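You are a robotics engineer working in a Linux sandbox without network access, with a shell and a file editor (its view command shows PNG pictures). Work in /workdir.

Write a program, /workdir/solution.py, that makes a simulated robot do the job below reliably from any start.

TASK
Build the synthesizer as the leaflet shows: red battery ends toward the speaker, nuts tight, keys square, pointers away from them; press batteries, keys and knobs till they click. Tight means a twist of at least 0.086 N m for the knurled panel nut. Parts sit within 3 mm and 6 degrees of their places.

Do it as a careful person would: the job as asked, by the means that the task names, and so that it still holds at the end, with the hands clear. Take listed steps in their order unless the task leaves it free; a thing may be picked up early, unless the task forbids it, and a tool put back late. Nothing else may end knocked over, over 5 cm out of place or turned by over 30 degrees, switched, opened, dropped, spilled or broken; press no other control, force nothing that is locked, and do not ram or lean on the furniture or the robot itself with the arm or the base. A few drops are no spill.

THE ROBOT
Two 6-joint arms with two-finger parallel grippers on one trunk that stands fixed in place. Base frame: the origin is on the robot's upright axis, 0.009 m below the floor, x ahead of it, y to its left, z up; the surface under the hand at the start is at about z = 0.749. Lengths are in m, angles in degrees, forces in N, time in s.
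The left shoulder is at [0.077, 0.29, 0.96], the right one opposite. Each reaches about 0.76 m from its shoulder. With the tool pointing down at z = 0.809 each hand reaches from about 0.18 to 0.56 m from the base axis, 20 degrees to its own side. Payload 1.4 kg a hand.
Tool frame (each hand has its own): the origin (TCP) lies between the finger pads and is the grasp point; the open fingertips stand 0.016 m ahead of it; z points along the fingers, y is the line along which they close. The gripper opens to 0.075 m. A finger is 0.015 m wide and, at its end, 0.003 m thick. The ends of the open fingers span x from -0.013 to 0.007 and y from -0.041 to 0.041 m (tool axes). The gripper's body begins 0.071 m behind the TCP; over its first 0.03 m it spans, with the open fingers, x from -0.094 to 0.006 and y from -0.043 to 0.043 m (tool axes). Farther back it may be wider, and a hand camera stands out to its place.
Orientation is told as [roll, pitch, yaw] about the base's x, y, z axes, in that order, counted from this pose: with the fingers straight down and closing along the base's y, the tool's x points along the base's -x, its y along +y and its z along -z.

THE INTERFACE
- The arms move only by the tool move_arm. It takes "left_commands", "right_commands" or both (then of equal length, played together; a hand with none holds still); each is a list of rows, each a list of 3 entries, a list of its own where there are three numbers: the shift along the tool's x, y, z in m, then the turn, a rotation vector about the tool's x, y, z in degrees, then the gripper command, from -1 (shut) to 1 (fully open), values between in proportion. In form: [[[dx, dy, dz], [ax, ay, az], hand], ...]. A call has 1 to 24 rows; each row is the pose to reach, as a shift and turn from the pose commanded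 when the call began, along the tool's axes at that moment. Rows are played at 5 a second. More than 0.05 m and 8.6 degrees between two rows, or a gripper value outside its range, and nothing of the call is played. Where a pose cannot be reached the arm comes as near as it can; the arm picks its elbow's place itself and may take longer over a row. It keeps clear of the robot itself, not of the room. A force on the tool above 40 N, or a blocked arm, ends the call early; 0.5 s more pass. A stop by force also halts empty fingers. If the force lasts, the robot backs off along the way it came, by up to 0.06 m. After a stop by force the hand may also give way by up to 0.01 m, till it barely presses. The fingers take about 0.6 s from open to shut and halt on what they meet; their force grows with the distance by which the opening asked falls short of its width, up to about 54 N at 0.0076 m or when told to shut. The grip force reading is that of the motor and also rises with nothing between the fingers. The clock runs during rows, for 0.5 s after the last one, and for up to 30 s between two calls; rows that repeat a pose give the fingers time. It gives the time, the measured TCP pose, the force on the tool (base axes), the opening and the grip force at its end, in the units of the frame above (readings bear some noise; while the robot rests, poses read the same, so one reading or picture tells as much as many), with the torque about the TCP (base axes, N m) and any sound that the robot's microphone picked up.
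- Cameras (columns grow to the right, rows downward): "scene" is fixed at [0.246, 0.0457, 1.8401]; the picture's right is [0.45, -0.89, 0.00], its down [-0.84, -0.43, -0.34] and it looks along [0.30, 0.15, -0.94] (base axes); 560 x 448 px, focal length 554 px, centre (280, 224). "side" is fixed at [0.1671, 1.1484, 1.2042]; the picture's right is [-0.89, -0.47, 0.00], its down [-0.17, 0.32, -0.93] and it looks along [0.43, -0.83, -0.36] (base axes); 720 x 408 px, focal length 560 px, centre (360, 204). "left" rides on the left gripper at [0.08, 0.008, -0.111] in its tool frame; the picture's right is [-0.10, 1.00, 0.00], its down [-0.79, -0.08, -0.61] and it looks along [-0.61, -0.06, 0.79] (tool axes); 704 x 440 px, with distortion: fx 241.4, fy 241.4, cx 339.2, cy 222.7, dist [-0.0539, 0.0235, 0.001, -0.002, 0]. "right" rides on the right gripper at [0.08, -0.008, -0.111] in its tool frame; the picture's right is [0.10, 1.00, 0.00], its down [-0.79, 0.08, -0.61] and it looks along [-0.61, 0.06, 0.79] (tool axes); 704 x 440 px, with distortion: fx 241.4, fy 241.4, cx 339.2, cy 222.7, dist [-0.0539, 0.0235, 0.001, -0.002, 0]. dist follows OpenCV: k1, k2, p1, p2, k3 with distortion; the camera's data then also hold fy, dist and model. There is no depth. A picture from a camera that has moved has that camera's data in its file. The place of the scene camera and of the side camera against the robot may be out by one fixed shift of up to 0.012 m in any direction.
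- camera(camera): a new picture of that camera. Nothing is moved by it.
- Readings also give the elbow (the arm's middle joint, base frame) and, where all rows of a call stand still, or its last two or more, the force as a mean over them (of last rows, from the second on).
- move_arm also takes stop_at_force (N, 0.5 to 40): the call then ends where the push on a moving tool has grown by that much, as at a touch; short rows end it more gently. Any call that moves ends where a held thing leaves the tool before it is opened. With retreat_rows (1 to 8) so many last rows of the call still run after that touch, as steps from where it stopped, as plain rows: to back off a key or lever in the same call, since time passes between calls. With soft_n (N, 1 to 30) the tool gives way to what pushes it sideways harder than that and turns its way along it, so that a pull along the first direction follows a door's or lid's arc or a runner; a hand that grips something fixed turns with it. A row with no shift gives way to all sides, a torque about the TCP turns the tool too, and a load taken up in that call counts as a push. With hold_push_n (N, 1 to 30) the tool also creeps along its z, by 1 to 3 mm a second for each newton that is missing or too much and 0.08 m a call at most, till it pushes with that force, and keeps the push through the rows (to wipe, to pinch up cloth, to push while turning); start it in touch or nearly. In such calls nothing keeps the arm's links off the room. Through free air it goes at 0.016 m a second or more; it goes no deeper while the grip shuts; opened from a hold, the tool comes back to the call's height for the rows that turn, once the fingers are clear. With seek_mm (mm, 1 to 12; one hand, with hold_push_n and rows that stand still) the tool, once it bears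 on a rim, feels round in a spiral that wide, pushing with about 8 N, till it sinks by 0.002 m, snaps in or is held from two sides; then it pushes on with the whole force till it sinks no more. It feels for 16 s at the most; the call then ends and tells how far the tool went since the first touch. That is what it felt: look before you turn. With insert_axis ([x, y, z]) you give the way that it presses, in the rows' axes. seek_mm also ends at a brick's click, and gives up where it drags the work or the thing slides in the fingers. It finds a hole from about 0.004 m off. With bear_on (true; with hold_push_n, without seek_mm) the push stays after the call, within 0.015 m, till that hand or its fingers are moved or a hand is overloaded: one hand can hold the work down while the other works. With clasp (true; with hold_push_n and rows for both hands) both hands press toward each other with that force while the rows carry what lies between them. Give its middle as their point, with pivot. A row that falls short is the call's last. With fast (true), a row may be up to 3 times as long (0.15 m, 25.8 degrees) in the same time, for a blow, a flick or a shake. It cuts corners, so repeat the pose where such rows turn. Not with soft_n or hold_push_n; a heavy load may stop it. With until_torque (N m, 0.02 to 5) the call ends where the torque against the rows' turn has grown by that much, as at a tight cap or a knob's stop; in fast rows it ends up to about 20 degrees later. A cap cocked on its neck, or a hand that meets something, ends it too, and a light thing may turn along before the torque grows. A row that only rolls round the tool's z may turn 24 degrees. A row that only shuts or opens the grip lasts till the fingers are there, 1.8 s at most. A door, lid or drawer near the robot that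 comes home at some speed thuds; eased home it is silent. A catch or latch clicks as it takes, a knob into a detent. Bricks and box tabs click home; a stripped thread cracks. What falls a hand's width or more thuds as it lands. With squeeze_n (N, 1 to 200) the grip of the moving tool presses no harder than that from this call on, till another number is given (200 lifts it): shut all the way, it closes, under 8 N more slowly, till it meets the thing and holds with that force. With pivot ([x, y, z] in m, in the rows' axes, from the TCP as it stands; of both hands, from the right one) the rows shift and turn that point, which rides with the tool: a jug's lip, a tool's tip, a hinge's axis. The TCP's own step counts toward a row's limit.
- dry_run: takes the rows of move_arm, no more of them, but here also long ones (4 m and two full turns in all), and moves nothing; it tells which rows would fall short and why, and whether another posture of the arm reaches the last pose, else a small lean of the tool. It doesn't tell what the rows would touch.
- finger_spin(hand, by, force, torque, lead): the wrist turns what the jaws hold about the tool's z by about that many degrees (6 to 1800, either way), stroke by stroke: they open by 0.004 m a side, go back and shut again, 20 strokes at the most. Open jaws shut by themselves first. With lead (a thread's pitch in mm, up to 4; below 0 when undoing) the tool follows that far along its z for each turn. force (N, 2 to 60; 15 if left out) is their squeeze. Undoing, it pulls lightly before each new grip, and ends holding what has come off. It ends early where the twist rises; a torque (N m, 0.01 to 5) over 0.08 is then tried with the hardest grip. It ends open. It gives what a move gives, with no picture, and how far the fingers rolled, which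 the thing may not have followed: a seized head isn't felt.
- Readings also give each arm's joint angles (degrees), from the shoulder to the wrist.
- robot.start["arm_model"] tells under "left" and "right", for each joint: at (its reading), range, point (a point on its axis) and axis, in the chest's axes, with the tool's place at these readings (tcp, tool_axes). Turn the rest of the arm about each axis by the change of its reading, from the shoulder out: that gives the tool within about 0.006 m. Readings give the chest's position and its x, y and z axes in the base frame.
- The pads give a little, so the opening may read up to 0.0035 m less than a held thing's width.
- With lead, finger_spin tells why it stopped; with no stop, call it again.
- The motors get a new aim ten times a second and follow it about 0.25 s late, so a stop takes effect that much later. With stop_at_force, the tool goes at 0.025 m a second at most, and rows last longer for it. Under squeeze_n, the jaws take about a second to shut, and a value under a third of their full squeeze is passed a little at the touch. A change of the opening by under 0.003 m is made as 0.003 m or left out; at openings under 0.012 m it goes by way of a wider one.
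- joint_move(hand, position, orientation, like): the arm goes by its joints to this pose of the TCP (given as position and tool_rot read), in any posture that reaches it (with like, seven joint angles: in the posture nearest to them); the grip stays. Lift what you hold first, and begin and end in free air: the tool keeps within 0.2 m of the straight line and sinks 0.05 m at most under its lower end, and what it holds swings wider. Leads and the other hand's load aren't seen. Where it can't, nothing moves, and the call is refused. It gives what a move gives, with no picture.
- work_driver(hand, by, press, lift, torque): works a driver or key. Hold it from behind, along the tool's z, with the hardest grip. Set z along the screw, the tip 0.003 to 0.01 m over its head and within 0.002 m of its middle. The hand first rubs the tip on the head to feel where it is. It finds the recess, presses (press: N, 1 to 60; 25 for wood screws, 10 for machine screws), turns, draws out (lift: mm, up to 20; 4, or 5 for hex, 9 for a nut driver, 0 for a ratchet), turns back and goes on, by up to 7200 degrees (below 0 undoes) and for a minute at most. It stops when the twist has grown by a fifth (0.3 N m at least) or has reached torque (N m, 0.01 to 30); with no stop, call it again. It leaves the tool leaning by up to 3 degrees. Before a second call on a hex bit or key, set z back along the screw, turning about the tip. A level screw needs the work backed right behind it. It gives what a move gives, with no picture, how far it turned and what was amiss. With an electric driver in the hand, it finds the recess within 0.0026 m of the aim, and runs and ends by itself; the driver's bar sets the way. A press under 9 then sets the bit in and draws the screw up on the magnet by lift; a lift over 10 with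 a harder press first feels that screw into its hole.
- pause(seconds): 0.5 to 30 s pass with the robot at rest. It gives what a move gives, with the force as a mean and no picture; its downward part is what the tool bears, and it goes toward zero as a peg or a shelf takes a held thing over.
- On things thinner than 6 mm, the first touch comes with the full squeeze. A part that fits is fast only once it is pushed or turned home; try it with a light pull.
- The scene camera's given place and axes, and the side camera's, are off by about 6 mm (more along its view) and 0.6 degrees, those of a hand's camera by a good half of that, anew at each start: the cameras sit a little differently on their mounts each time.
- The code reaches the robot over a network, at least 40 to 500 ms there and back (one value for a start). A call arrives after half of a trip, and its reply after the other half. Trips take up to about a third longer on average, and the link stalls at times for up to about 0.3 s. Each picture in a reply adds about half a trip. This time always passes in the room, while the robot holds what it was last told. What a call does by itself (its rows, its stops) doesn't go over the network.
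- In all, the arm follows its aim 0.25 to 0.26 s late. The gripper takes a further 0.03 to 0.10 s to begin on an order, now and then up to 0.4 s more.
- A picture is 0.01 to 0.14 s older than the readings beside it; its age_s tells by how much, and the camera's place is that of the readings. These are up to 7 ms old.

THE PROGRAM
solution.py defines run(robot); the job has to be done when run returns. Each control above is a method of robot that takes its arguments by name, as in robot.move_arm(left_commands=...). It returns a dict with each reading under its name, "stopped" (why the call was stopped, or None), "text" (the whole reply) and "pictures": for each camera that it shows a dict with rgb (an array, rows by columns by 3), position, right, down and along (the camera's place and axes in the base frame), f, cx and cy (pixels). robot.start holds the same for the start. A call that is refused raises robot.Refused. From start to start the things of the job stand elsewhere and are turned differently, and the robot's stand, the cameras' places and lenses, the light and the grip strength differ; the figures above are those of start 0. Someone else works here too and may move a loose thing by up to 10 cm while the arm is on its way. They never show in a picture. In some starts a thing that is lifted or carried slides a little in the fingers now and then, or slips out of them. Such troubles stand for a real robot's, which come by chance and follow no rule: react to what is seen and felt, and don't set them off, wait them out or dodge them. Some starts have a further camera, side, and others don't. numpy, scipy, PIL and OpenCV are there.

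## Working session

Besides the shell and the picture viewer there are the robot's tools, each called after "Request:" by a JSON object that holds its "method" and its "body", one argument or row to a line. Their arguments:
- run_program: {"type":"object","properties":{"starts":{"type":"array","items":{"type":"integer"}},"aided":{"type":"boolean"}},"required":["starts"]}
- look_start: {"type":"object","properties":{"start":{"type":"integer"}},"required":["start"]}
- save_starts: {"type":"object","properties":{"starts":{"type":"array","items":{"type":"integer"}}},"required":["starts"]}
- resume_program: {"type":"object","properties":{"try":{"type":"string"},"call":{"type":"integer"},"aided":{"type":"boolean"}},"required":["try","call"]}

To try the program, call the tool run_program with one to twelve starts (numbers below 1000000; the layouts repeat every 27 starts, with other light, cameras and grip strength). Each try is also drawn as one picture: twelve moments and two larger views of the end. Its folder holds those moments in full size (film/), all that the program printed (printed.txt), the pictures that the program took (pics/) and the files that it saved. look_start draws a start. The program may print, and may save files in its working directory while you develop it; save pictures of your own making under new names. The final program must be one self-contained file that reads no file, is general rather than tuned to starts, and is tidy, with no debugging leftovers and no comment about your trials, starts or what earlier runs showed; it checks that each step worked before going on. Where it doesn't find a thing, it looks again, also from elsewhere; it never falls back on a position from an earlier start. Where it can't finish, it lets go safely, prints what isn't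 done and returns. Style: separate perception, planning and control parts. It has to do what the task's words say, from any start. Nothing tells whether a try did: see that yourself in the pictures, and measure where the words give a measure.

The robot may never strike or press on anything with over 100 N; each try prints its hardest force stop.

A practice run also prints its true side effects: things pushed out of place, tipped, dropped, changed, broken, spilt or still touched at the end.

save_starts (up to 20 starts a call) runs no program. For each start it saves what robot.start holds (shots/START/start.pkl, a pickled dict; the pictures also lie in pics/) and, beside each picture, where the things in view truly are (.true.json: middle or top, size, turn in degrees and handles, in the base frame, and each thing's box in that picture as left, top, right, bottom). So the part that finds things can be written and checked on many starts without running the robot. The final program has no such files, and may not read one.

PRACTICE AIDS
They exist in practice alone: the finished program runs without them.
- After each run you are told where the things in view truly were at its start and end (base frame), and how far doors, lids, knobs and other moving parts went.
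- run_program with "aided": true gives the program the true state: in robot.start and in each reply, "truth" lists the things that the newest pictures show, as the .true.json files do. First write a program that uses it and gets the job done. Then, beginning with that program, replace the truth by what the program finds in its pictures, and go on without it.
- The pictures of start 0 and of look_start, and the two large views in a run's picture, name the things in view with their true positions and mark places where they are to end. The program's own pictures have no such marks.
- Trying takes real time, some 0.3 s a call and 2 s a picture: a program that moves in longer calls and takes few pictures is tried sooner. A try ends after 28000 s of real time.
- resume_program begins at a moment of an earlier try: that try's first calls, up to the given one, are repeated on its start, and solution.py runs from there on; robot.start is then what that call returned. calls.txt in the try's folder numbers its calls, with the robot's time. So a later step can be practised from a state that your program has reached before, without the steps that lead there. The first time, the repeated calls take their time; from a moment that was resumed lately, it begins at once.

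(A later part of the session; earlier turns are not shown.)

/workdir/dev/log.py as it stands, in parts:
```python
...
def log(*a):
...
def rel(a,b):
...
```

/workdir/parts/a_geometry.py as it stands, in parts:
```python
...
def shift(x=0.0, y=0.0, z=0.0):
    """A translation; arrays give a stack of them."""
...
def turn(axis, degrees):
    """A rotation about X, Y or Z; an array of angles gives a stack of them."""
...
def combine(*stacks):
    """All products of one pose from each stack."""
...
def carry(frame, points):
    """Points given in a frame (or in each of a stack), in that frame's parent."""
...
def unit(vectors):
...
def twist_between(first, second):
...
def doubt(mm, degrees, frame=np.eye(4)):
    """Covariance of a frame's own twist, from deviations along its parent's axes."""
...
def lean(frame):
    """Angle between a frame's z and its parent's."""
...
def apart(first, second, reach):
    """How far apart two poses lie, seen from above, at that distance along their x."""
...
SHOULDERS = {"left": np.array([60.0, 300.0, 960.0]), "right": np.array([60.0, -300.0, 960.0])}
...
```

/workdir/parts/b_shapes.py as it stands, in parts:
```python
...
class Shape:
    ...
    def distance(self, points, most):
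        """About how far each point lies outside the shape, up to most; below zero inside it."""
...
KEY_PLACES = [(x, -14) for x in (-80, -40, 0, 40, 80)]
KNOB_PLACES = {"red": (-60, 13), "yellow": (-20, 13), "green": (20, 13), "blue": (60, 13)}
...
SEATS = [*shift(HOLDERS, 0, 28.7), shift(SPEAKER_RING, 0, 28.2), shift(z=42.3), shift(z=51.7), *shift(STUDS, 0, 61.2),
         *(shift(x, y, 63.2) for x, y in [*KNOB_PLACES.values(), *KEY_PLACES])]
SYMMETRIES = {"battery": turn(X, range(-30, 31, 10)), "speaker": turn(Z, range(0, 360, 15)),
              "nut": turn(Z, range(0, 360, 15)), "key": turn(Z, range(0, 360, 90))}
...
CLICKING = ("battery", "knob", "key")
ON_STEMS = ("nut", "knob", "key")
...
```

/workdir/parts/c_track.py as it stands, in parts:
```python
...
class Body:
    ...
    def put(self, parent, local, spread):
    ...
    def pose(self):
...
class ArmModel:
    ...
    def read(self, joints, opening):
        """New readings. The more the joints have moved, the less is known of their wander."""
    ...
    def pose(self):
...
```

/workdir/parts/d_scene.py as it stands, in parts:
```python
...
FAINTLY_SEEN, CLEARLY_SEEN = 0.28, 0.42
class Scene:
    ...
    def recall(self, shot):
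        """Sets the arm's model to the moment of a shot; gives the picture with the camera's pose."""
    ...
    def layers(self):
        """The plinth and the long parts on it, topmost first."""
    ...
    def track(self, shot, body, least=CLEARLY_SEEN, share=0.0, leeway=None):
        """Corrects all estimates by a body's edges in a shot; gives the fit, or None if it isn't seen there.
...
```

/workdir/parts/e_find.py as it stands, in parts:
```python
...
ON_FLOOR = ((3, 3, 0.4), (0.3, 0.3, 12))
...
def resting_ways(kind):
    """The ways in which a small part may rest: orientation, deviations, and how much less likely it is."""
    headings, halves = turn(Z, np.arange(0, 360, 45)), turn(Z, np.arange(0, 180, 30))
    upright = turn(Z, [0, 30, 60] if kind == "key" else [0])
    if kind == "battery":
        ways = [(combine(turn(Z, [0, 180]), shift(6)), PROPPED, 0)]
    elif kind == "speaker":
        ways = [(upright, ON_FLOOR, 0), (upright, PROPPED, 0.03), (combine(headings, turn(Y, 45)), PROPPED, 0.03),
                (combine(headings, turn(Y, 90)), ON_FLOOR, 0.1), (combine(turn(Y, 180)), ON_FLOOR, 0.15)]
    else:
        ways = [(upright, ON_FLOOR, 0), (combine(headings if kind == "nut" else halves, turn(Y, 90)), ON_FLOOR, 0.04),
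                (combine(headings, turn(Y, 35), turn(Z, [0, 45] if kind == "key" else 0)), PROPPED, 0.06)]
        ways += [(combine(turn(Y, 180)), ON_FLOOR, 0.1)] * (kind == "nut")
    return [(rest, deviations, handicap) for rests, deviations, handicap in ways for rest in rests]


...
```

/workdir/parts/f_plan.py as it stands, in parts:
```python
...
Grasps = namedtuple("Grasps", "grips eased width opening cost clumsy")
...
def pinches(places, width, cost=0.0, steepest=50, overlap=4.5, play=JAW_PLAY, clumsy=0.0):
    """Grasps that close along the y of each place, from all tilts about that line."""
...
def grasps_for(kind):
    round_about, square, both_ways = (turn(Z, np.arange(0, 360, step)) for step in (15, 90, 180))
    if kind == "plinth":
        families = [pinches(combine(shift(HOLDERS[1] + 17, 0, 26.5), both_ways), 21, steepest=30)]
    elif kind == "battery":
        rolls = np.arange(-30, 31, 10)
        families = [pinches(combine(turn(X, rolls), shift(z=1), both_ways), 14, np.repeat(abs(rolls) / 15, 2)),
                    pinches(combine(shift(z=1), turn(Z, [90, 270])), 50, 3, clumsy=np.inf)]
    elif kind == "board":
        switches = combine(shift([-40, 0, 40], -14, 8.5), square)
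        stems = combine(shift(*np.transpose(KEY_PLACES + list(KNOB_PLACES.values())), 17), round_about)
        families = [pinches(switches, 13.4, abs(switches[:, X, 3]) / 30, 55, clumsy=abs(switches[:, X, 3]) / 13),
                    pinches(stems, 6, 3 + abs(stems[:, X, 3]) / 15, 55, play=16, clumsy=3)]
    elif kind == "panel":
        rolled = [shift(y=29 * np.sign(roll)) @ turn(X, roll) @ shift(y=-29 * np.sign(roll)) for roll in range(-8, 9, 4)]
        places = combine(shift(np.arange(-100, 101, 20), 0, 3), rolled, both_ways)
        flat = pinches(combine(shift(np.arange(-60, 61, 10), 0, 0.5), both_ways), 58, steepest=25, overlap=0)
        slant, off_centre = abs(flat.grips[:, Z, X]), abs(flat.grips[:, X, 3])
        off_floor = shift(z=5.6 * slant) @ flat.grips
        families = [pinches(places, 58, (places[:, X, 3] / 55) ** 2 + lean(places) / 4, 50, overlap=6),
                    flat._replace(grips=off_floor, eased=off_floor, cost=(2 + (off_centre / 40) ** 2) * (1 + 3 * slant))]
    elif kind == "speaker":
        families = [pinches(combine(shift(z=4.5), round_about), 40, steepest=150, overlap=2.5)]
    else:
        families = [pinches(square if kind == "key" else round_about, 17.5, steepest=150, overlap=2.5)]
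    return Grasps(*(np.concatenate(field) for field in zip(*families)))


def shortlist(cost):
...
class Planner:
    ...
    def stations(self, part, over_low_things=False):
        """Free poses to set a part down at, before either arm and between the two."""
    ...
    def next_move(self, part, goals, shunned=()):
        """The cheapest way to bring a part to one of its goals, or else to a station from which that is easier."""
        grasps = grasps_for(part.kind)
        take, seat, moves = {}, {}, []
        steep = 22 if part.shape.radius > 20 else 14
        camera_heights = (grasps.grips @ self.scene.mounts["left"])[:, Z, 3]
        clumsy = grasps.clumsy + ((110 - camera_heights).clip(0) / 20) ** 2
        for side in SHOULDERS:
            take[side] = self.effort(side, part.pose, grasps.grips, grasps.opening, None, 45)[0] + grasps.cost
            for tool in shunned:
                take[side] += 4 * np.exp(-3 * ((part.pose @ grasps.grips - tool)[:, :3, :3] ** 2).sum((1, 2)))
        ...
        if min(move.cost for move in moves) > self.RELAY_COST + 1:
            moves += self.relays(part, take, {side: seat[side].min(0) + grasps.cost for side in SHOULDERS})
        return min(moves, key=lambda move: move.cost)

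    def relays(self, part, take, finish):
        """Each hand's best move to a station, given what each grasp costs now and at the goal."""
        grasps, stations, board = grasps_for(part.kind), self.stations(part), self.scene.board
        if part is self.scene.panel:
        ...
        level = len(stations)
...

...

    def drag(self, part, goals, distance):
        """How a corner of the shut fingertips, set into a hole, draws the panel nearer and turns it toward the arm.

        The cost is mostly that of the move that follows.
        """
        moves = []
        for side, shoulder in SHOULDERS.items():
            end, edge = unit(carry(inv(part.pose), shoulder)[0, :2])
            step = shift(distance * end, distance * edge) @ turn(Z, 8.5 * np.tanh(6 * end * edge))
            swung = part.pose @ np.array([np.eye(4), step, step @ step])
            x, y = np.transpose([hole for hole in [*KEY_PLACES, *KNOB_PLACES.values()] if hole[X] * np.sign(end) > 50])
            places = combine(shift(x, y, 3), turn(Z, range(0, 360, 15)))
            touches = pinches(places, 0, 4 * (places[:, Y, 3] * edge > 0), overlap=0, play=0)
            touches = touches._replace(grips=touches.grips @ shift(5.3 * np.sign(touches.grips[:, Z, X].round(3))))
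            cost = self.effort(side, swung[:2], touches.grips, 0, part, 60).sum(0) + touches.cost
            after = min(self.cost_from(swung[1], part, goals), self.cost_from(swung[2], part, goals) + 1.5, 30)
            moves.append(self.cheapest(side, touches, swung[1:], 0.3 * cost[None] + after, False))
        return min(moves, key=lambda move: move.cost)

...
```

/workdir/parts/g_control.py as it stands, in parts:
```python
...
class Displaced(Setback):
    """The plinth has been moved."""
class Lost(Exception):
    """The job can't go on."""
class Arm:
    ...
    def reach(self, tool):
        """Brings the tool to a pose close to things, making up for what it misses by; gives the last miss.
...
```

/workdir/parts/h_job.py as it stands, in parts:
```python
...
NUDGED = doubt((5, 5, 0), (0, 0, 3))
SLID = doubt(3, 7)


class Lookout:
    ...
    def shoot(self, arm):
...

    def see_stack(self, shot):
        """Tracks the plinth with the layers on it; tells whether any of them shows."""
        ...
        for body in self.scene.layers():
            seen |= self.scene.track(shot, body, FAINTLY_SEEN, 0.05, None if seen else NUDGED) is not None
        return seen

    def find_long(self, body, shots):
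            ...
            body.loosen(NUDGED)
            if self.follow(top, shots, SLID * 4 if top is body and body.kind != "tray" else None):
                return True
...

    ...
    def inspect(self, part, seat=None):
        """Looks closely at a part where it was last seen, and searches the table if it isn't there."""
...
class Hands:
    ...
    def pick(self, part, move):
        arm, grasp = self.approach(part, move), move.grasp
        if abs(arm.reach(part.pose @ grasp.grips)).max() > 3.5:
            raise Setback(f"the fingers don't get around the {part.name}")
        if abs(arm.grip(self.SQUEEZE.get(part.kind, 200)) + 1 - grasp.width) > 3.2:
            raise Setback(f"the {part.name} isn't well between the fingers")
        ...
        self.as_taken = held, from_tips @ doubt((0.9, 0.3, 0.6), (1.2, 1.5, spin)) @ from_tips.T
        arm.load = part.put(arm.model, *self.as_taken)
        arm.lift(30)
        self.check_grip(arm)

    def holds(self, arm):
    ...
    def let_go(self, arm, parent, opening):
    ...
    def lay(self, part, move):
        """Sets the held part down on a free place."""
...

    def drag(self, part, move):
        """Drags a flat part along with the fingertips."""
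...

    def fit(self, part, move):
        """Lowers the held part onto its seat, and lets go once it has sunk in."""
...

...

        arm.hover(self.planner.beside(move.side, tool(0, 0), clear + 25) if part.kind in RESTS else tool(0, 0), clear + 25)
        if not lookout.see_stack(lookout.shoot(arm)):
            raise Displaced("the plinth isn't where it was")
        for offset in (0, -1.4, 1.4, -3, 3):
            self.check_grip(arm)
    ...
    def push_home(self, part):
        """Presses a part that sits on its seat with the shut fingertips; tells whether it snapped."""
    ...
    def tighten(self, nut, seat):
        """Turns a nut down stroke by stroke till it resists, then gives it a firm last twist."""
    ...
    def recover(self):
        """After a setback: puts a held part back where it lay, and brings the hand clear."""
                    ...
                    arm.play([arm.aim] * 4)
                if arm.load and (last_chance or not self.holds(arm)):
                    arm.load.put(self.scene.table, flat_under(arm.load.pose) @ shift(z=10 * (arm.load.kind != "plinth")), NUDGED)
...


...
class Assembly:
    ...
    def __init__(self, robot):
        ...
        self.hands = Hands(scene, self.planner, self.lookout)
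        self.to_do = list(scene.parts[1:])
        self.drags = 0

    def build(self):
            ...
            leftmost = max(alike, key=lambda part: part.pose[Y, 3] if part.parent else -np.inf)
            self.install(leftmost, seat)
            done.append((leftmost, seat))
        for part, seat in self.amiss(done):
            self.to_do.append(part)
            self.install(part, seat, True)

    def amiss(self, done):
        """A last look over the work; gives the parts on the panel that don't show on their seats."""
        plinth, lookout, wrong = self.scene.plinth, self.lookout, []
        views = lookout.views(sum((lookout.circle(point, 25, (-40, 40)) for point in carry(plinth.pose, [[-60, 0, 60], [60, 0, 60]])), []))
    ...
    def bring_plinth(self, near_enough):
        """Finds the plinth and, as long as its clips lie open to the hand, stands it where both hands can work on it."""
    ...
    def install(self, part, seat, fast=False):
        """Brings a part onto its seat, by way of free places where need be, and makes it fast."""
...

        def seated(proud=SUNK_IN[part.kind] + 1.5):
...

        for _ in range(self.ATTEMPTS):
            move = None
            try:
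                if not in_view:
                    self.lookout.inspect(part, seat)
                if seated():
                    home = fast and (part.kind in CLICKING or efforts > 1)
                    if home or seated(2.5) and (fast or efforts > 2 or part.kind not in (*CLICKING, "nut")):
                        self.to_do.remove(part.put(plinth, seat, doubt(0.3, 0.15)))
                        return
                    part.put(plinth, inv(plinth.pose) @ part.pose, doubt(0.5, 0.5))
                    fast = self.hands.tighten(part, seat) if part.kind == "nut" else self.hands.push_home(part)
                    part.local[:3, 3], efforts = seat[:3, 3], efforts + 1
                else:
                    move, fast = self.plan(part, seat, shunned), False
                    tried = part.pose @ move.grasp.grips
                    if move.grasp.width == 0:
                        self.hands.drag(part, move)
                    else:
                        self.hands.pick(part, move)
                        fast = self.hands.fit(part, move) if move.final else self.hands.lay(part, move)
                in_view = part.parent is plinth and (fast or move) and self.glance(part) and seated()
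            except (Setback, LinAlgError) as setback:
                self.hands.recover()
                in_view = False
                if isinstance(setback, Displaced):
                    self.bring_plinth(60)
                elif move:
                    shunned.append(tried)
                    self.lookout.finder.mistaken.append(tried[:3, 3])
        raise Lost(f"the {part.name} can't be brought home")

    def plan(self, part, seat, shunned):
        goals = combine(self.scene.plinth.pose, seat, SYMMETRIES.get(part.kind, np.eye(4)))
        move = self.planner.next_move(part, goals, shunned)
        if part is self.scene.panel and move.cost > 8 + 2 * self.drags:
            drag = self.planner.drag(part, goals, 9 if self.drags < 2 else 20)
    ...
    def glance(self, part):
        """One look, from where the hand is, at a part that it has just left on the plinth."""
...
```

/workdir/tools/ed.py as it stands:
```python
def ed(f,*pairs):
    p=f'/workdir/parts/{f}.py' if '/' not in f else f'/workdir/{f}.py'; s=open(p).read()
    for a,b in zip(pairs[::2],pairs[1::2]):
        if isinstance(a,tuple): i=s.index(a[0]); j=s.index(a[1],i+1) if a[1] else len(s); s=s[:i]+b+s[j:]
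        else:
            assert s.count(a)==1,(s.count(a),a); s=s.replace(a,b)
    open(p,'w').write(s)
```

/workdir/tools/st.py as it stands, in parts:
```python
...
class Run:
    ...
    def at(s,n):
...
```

```bash
cd /workdir && cp -r parts /tmp/parts_027 && python - <<'E'
exec(open('tools/ed.py').read())
ed('e_find','''        ways += [(combine(turn(Y, 180)), ON_FLOOR, 0.1)] * (kind == "nut")
''','''        ways += [(combine(turn(Y, 180)), ON_FLOOR, 0.1), (combine(headings, turn(Y, 52)), ON_FLOOR, 0.05)] * (kind == "nut")
''')
ed('f_plan',
'''    return Grasps(*(np.concatenate(field) for field in zip(*families)))

''','''    return joined(*families)


def grasps_at(part):
    """As a last resort, a small part is also taken from above however it lies, and the pads square it."""
    if part.kind not in ON_STEMS:
        return grasps_for(part.kind)
    rough = pinches(turn(Z, range(0, 360, 30)), 15, 10, overlap=2.5, play=22, clumsy=np.inf)
    return joined(grasps_for(part.kind), rough._replace(grips=inv(part.pose) @ shift(*part.pose[:3, 3]) @ rough.grips))


def joined(*families):
    return Grasps(*(np.concatenate(field) for field in zip(*families)))

''',
'''        grasps = grasps_for(part.kind)
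        take''','''        grasps = grasps_at(part)
        take''',
'self.relays(part, take, {','self.relays(part, grasps, take, {',
'def relays(self, part, take, finish):','def relays(self, part, grasps, take, finish):',
'''        grasps, stations, board = grasps_for(part.kind), self.stations(part), self.scene.board''','''        stations, board = self.stations(part), self.scene.board''',
('    def drag(self','            touches = pinches(places, 0'),
'''    def drag(self, part, goals, distance):
        """How a corner of the shut fingertips, set into a hole, draws the panel off the plinth's side, or else nearer and round.

        The cost is mostly that of the move that follows.
        """
        plinth, holes, moves = self.scene.plinth, np.array([(*hole, 3) for hole in [*KEY_PLACES, *KNOB_PLACES.values()]]), []
        hemmed_in = plinth.shape.distance(carry(inv(plinth.pose) @ part.pose, holes * [1.8, 2.1, 0]), 20).min() < 12
        for side, shoulder in SHOULDERS.items():
            if hemmed_in:
                edge = -np.sign((inv(part.pose) @ plinth.pose)[Y, 3])
                step, used = shift(y=15 * edge), abs(holes[:, X]) < 30
            else:
                end, edge = unit(carry(inv(part.pose), shoulder)[0, :2])
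                step = shift(distance * end, distance * edge) @ turn(Z, 8.5 * np.tanh(6 * end * edge))
                used = holes[:, X] * np.sign(end) > 50
            swung = part.pose @ np.array([np.eye(4), step, step @ step])
            places = combine(shift(*holes[used].T), turn(Z, range(0, 360, 15)))
''')
ed('h_job',
'''SLID = doubt(3, 7)
''','''SHOVED = doubt((25, 12, 0), (0, 0, 5))
SLID = doubt(6, 14)
''',
'def see_stack(self, shot):','def see_stack(self, shot, leeway=NUDGED):',
'None if seen else NUDGED)','None if seen else leeway)',
'SLID * 4 if top is body and body.kind != "tray" else None','None if body.kind == "tray" else SLID if top is body else SHOVED',
'''        if abs(arm.reach(part.pose @ grasp.grips)).max() > 3.5:''','''        if (abs(arm.reach(part.pose @ grasp.grips)) > [3.5, 3.5, 6.5 if part.kind in ON_STEMS else 3.5]).any():''',
'+ 1 - grasp.width) > 3.2:','+ 1 - grasp.width) > max(3.2, grasp.opening - grasp.width - 16):',
'''        if not lookout.see_stack(lookout.shoot(arm)):
            raise Displaced("the plinth isn't where it was")
        for offset''','''        if not lookout.see_stack(lookout.shoot(arm), SHOVED):
            raise Displaced("the plinth isn't where it was")
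        for offset''',
'''            self.install(leftmost, seat)
            done.append((leftmost, seat))
        for part, seat in self.amiss(done):
            self.to_do.append(part)
            self.install(part, seat, True)
''','''            self.install(leftmost, seat)
            done.append((leftmost, seat))
        for part, seat in self.amiss(done):
            if part in self.clicked:
                print(f"The {part.name} has clicked home, but doesn't show square on its seat.")
            else:
                self.to_do.append(part)
                self.install(part, seat, part.kind == "nut")
''',
'''        self.to_do = list(scene.parts[1:])
''','''        self.to_do, self.clicked = list(scene.parts[1:]), []
''',
('        for _ in range(self.ATTEMPTS):\n            move = None','    def plan(self'),
'''        for _ in range(self.ATTEMPTS):
            move = None
            try:
                if not in_view:
                    self.lookout.inspect(part, seat)
                if seated():
                    if fast and efforts > 1 or seated(2.5) and (fast or efforts > 2 or part.kind not in (*CLICKING, "nut")):
                        break
                    part.put(plinth, inv(plinth.pose) @ part.pose, doubt(0.5, 0.5))
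                    fast = self.hands.tighten(part, seat) if part.kind == "nut" else self.hands.push_home(part)
                    part.local[:3, 3], efforts = seat[:3, 3], efforts + 1
                else:
                    move, fast = self.plan(part, seat, shunned), False
                    tried = part.pose @ move.grasp.grips
                    if move.grasp.width == 0:
                        self.hands.drag(part, move)
                    else:
                        self.hands.pick(part, move)
                        fast = self.hands.fit(part, move) if move.final else self.hands.lay(part, move)
                if fast and part.kind in CLICKING:
                    self.clicked.append(part)
                    break
                in_view = part.parent is plinth and (fast or move) and self.glance(part) and seated()
            except (Setback, LinAlgError) as setback:
                self.hands.recover()
                in_view = False
                if isinstance(setback, Displaced):
                    self.bring_plinth(60)
                elif move:
                    shunned.append(tried)
                    self.lookout.finder.mistaken.append(tried[:3, 3])
        else:
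            raise Lost(f"the {part.name} can't be brought home")
        self.to_do.remove(part.put(plinth, seat, doubt(0.3, 0.15)))

''',
'''        arm.load = part.put(arm.model, *self.as_taken)
''','''        arm.load, arm.snapped = part.put(arm.model, *self.as_taken), False
''',
'''                if arm.load and (last_chance or not self.holds(arm)):''','''                if arm.load and arm.snapped:
                    self.let_go(arm, self.scene.plinth, self.taken_from.grasp.opening - 4)
                elif arm.load and (last_chance or not self.holds(arm)):''')
E
cat tools/replay.py | head -40; cat tools/pc.py; grep -a "drag\|inspect  front" runs/027_start113/log.txt | cut -c1-160
```

```text
exec(open('/workdir/tools/lib.py').read())
def records(run):
    f=open(f'/workdir/runs/{run}/replies.pkl','rb'); S=pickle.load(f); R=[]
    try:
        while 1: R.append(pickle.load(f))
    except Exception: pass
    return S,R
def decode(r): return {**r,'pictures':{c:{**p,'rgb':cv2.imdecode(p['rgb'],1)} for c,p in r['pictures'].items()}}
class End(BaseException): pass
class Fake:
    class Refused(Exception): pass
    def __init__(s,run,upto=10**9): s.start,s.R=records(run); s.R=s.R[:upto]; s.n=0; s.last=s.start
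    def __getattr__(s,name):
        def call(**kw):
            while name=='camera' and s.n<len(s.R) and s.R[s.n][0]!='camera': s.n+=1
            if s.n>=len(s.R): raise End
            if name!='camera' and s.R[s.n][0]=='camera': return s.last
            r=s.R[s.n][2]; s.n+=1
            if isinstance(r,str): raise s.Refused(r)
            if name!='camera': s.last=r
            return decode(r)
        return call
def dev(*names):
    for n in names: exec(compile(open(f'/workdir/dev/{n}.py').read(),n,'exec'),globals())
def replay(run,upto=10**9):
    os.chdir(f'/workdir/runs/{run}')
    try: main(Fake(run,upto))
    except End: pass
    finally: os.chdir('/workdir')
# pc.py RUN part n... : pick costs with breakdown
exec(open('/workdir/tools/st.py').read().split("if __name__")[0])
for a in sys.argv[1:]:
    if 'start' in a: r=Run(a); continue
    if not a.isdigit(): name=a; continue
    n=min(r.S,key=lambda k:abs(k-int(a))); r.at(n); sc=r.sc; pl=Planner(sc); part=eval('sc.'+name); G=grasps_for(part.kind)
    seat=SEATS[sc.parts.index(part)-1]; m=pl.next_move(part,combine(sc.plinth.pose,seat,SYMMETRIES.get(part.kind,np.eye(4))))
    print(n,part.local[:3,3].round(),round(heading(part.local[:,0])),f'best {m.cost:.1f} {m.side} final {m.final} x{m.grasp.grips[0,3]:.0f} t{180-lean(m.grasp.grips):.0f} goal {m.goal[:3,3].round()}')
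    for side in SHOULDERS:
        T=combine(part.pose,G.grips); st=pl.strain(side,T); cr=np.full(len(T),np.inf); ok=np.isfinite(st)
        if not ok.any(): continue
        cr[ok]=pl.crowding(T[ok],G.opening[ok],None); tot=st+np.minimum(cr,50)+G.cost+((180-lean(T))/45)**2
        for i in list(np.argsort(tot)[:2])+list(np.argsort(tot-np.minimum(cr,50))[:1]): print('    ',side,f'x{G.grips[i,0,3]:.0f} w{G.width[i]:.0f} t{180-lean(T[i]):.0f} strain {st[i]:.1f} crowd {cr[i]:.1f} own {G.cost[i]:.1f}',sc.arms[side].reading_for(T[i]).round())
   inspect  front panel in table [ 531.  -113.2   14.6] [-95.3   0.4  -0.7][true d [-11.   -4.2   1.3] yaw 0.7 tilt 0]
   inspect  front panel in table [291.3 150.9  66.5] [-90.2  -0.3   2.3][true d [-7.7  1.9  5.2] yaw -0.2 tilt 2]
   inspect  front panel in table [364.9 206.7   0.8] [-90.7  -0.    0.6][true d [-7.1  2.7  5.5] yaw 0.3 tilt 0]
> drag front panel Move(6.8 right w0 t30 x63 relay to [360. 199. 749.] -99) #239 t527
   inspect  front panel in table [361.3 201.9   0.8] [-90.7  -0.    0.6][true d [-6.7  2.9  5.5] yaw 0.3 tilt 0]
> drag front panel Move(9.9 right w0 t25 x61 relay to [357. 194. 749.] -99) #263 t593
   inspect  front panel in table [358.5 195.1   0.8] [-90.1  -0.    0.6][true d [-7.5  2.1  5.5] yaw -0.1 tilt 0]
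> drag front panel Move(30.1 left w0 t5 x-59 relay to [340. 202. 749.] -82) #287 t664
   inspect  front panel in table [358.  196.    0.8] [-89.9  -0.    0.6][true d [-7.   3.   5.5] yaw 0.1 tilt 0]
> drag front panel Move(30.1 left w0 t5 x-59 relay to [339. 203. 749.] -82) #305 t711
   inspect  front panel in table [357.2 196.4   0.7] [-89.6  -0.    0.6][true d [-6.8  2.4  5.5] yaw 0.4 tilt 0]
> drag front panel Move(30.1 left w0 t5 x-59 relay to [338. 203. 749.] -81) #322 t758
   inspect  front panel in table [356.2 197.2   0.7] [-89.2  -0.    0.6][true d [-6.8  2.2  5.4] yaw -0.2 tilt 0]
> drag front panel Move(30.1 left w0 t5 x-59 relay to [337. 204. 749.] -81) #339 t804
```

```bash
cd /workdir && grep -n "SLID" parts/*.py dev/*.py; cat tools/lib.py | head -12; grep -a -l "out of reach #" runs/02*/log.txt; grep -a -B3 "key is out of reach" runs/02*/log.txt | grep -a "inspect  \|out of reach" | cut -c1-200 | head -4
cat > /tmp/t1.py <<'E'
exec(open('/workdir/tools/st.py').read().split("if __name__")[0])
import time
r=Run('027_start113')
for n in (241,265,289):
    n=min(r.S,key=lambda k:abs(k-n)); r.at(n); sc=r.sc; pl=Planner(sc); part=sc.panel; goals=combine(sc.plinth.pose,SEATS[4],np.eye(4))
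    t=time.time(); print(n,'next',pl.next_move(part,goals).cost); 
    for i in range(2):
        m=pl.drag(part,goals,9); print(f'  drag {m.cost:.1f} {m.side} x{m.grasp.grips[:2,3].round()} t{180-lean(m.grasp.grips):.0f}',part.pose[:3,3].round(),m.goal[:3,3].round(),round(time.time()-t))
        part.local=inv(sc.table.pose)@m.goal; print('   then',pl.next_move(part,goals).cost)
r=Run('027_start114'); sh=r.at(379); sc=r.sc; sc.recall(sh); p=sc.plinth.pose
f=sc.track(sh,sc.panel,FAINTLY_SEEN,0.05,SHOVED); print(f.score,rel(p,sc.plinth.pose))
E
python /tmp/t1.py
```

```text
parts/h_job.py:7:SLID = doubt(6, 14)
parts/h_job.py:97:            if self.follow(top, shots, None if body.kind == "tray" else SLID if top is body else SHOVED):
import os; os.environ['OPENBLAS_NUM_THREADS']='1'
import sys,glob,pickle,time,json; sys.path[:0]=['/workdir/tools']
for _f in sorted(glob.glob('/workdir/parts/[a-y]_*.py')): exec(compile(open(_f).read(),_f,'exec'))
from mont import mont; import truth
cv2.setNumThreads(1); np.set_printoptions(precision=2,suppress=True,linewidth=170)
Picture.rgb=property(lambda s:s.smooth.clip(0,255).astype(np.uint8))
def draw(sc,shot,s=2,bodies=None,crop=None):
    im=cv2.resize(shot.picture.rgb,None,fx=s,fy=s,interpolation=cv2.INTER_CUBIC); C=inv(sc.cameras[shot.side].pose); U=[]
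    for b in bodies or sc.trays+sc.parts:
        if b.parent is None: continue
        o=Outline(shot.picture,b.shape,C@b.pose,sc.placed(inv(C),b),3/s)
        if len(o.points): u=((o.in_picture(C@b.pose)[0]+.5)*s).astype(int); im[u[:,1],u[:,0]]=(255,0,255); U.append(u)
runs/027_start108/log.txt
runs/027_start111/log.txt
runs/027_start108/log.txt-   inspect  key in table [565.7  47.7   9. ] [-63.1  89.9 176.7][true d [ 0.7 -4.3  2.5] yaw 86.9 tilt 90]
runs/027_start108/log.txt:!! plan Setback the key is out of reach #1396
runs/027_start108/log.txt-   inspect  key in table [565.6  46.1   8.7] [-160.5   89.9   82.5][true d [ 0.6 -5.9  2.3] yaw -10.5 tilt 90]
runs/027_start108/log.txt:!! plan Setback the key is out of reach #1404
239 next 81.50938616573423
  drag 1.9 left x[  0. -10.] t5 [345. 206. 758.] [360. 206. 758.] 6
   then 73.25628292119983
  drag 0.3 left x[  0. -14.] t0 [360. 206. 758.] [375. 206. 758.] 11
   then 0.29103046456702664
263 next 7.981652548609958
  drag 2.7 left x[  1. -10.] t5 [360. 199. 749.] [375. 197. 749.] 4
   then 2.6204746521298437
  drag 2.6 left x[  1. -10.] t5 [375. 197. 749.] [390. 194. 749.] 8
   then 2.515562198042828
289 next 95.39095543529635
  drag 2.7 left x[  1. -10.] t5 [359. 195. 749.] [374. 195. 749.] 5
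   then 2.616138566841107
  drag 3.5 right x[61. 12.] t25 [374. 195. 749.] [369. 187. 749.] 11
   then 3.29906582203735Traceback (most recent call last):
  File "/tmp/t1.py", line 11, in <module>
    f=sc.track(sh,sc.panel,FAINTLY_SEEN,0.05,SHOVED); print(f.score,rel(p,sc.plinth.pose))
                                                                    ^^^
NameError: name 'rel' is not defined
```

```bash
cd /workdir && cat > /tmp/t1.py <<'E'
exec(open('/workdir/tools/st.py').read().split("if __name__")[0])
import time
r=Run('027_start114'); sh=r.at(379); sc=r.sc; sc.recall(sh); p=sc.plinth.pose
f=sc.track(sh,sc.panel,FAINTLY_SEEN,0.05,SHOVED); print(f.score,twist_between(p,sc.plinth.pose))
r=Run('027_start108')
for n in (1398,1406):
    n=min(r.S,key=lambda k:abs(k-n)+100*(k<n-1)); r.at(n); sc=r.sc; pl=Planner(sc)
    for part in sc.keys:
        if lean(part.pose)>50:
            t=time.time(); m=pl.next_move(part,combine(sc.plinth.pose,SEATS[-2],SYMMETRIES['key'])); T=part.pose@m.grasp.grips
            print(n,part.pose[:3,3],f'{m.cost:.1f} {m.side} w{m.grasp.width} o{m.grasp.opening} tilt {180-lean(T):.0f}',m.goal[:3,3],round(time.time()-t,1))
# false moves with SHOVED on clean runs: first looks in fit
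import re
for run in ('027_start109','027_start112','027_start116','026_start90','027_start115'):
    r=Run(run); L=open(f'/workdir/runs/{run}/log.txt',errors='ignore').read().split('EXPERIMENT')[0]; out=[]
    for m in re.finditer(r'> fit [^\n]*\n\s+see #(\d+)',L):
        n=int(m[1]); res=[]
        for lw in (NUDGED,SHOVED):
            sh=r.at(n); sc=r.sc; sc.recall(sh); p=sc.plinth.pose; f=sc.track(sh,sc.layers()[0],FAINTLY_SEEN,0.05,lw); res.append(sc.plinth.pose)
        out.append(round(apart(*res,100),1))
    print(run,out)
E
python /tmp/t1.py
```

```text
0.6433629465674541 [38.65 -1.18  0.    0.    0.   -0.1 ]
1400 [565.66  47.72 760.46] 13.5 left w15.0 o37.0 tilt 30 [400. 324. 758.] 0.2
1408 [565.59  46.08 760.26] 13.5 left w15.0 o37.0 tilt 30 [400.   324.   758.05] 0.2
027_start109 [np.float64(0.0), np.float64(0.0), np.float64(0.0), np.float64(0.0), np.float64(0.0), np.float64(0.0), np.float64(0.0), np.float64(0.0), np.float64(0.0), np.float64(0.0), np.float64(0.0), np.float64(0.0), np.float64(0.0), np.float64(0.0), np.float64(0.0), np.float64(0.0), np.float64(0.0)]
027_start112 [np.float64(0.0), np.float64(0.0), np.float64(0.0), np.float64(0.0), np.float64(0.0), np.float64(0.0), np.float64(0.0), np.float64(0.0), np.float64(0.0), np.float64(0.0), np.float64(0.0), np.float64(0.0), np.float64(0.0), np.float64(0.0), np.float64(0.0), np.float64(0.0)]
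027_start116 [np.float64(0.0), np.float64(0.0), np.float64(0.0), np.float64(0.0), np.float64(0.0), np.float64(0.0), np.float64(0.0), np.float64(0.0), np.float64(0.0), np.float64(0.0), np.float64(0.0), np.float64(0.0), np.float64(0.0), np.float64(0.0), np.float64(0.0), np.float64(0.0)]
026_start90 [np.float64(0.0), np.float64(0.0), np.float64(0.0), np.float64(0.0), np.float64(0.0), np.float64(0.0), np.float64(0.0), np.float64(0.0), np.float64(0.0), np.float64(0.0), np.float64(0.0), np.float64(0.0), np.float64(0.0), np.float64(0.0), np.float64(0.0), np.float64(0.0)]
027_start115 [np.float64(0.0), np.float64(0.0), np.float64(0.0), np.float64(0.0), np.float64(0.0), np.float64(0.0), np.float64(0.0), np.float64(0.0), np.float64(0.0), np.float64(0.0), np.float64(0.0), np.float64(0.0), np.float64(0.0), np.float64(0.0), np.float64(0.0), np.float64(0.0)]
```

```bash
cd /workdir && rm -rf runs/025* runs/0*/pics resume.txt; python build.py log job verdict && python -c "import ast;ast.parse(open('solution.py').read())" && df -h . | tail -1
```

```text
2346 lines
/dev/vda        252G  6.4G   75G   8% /
```

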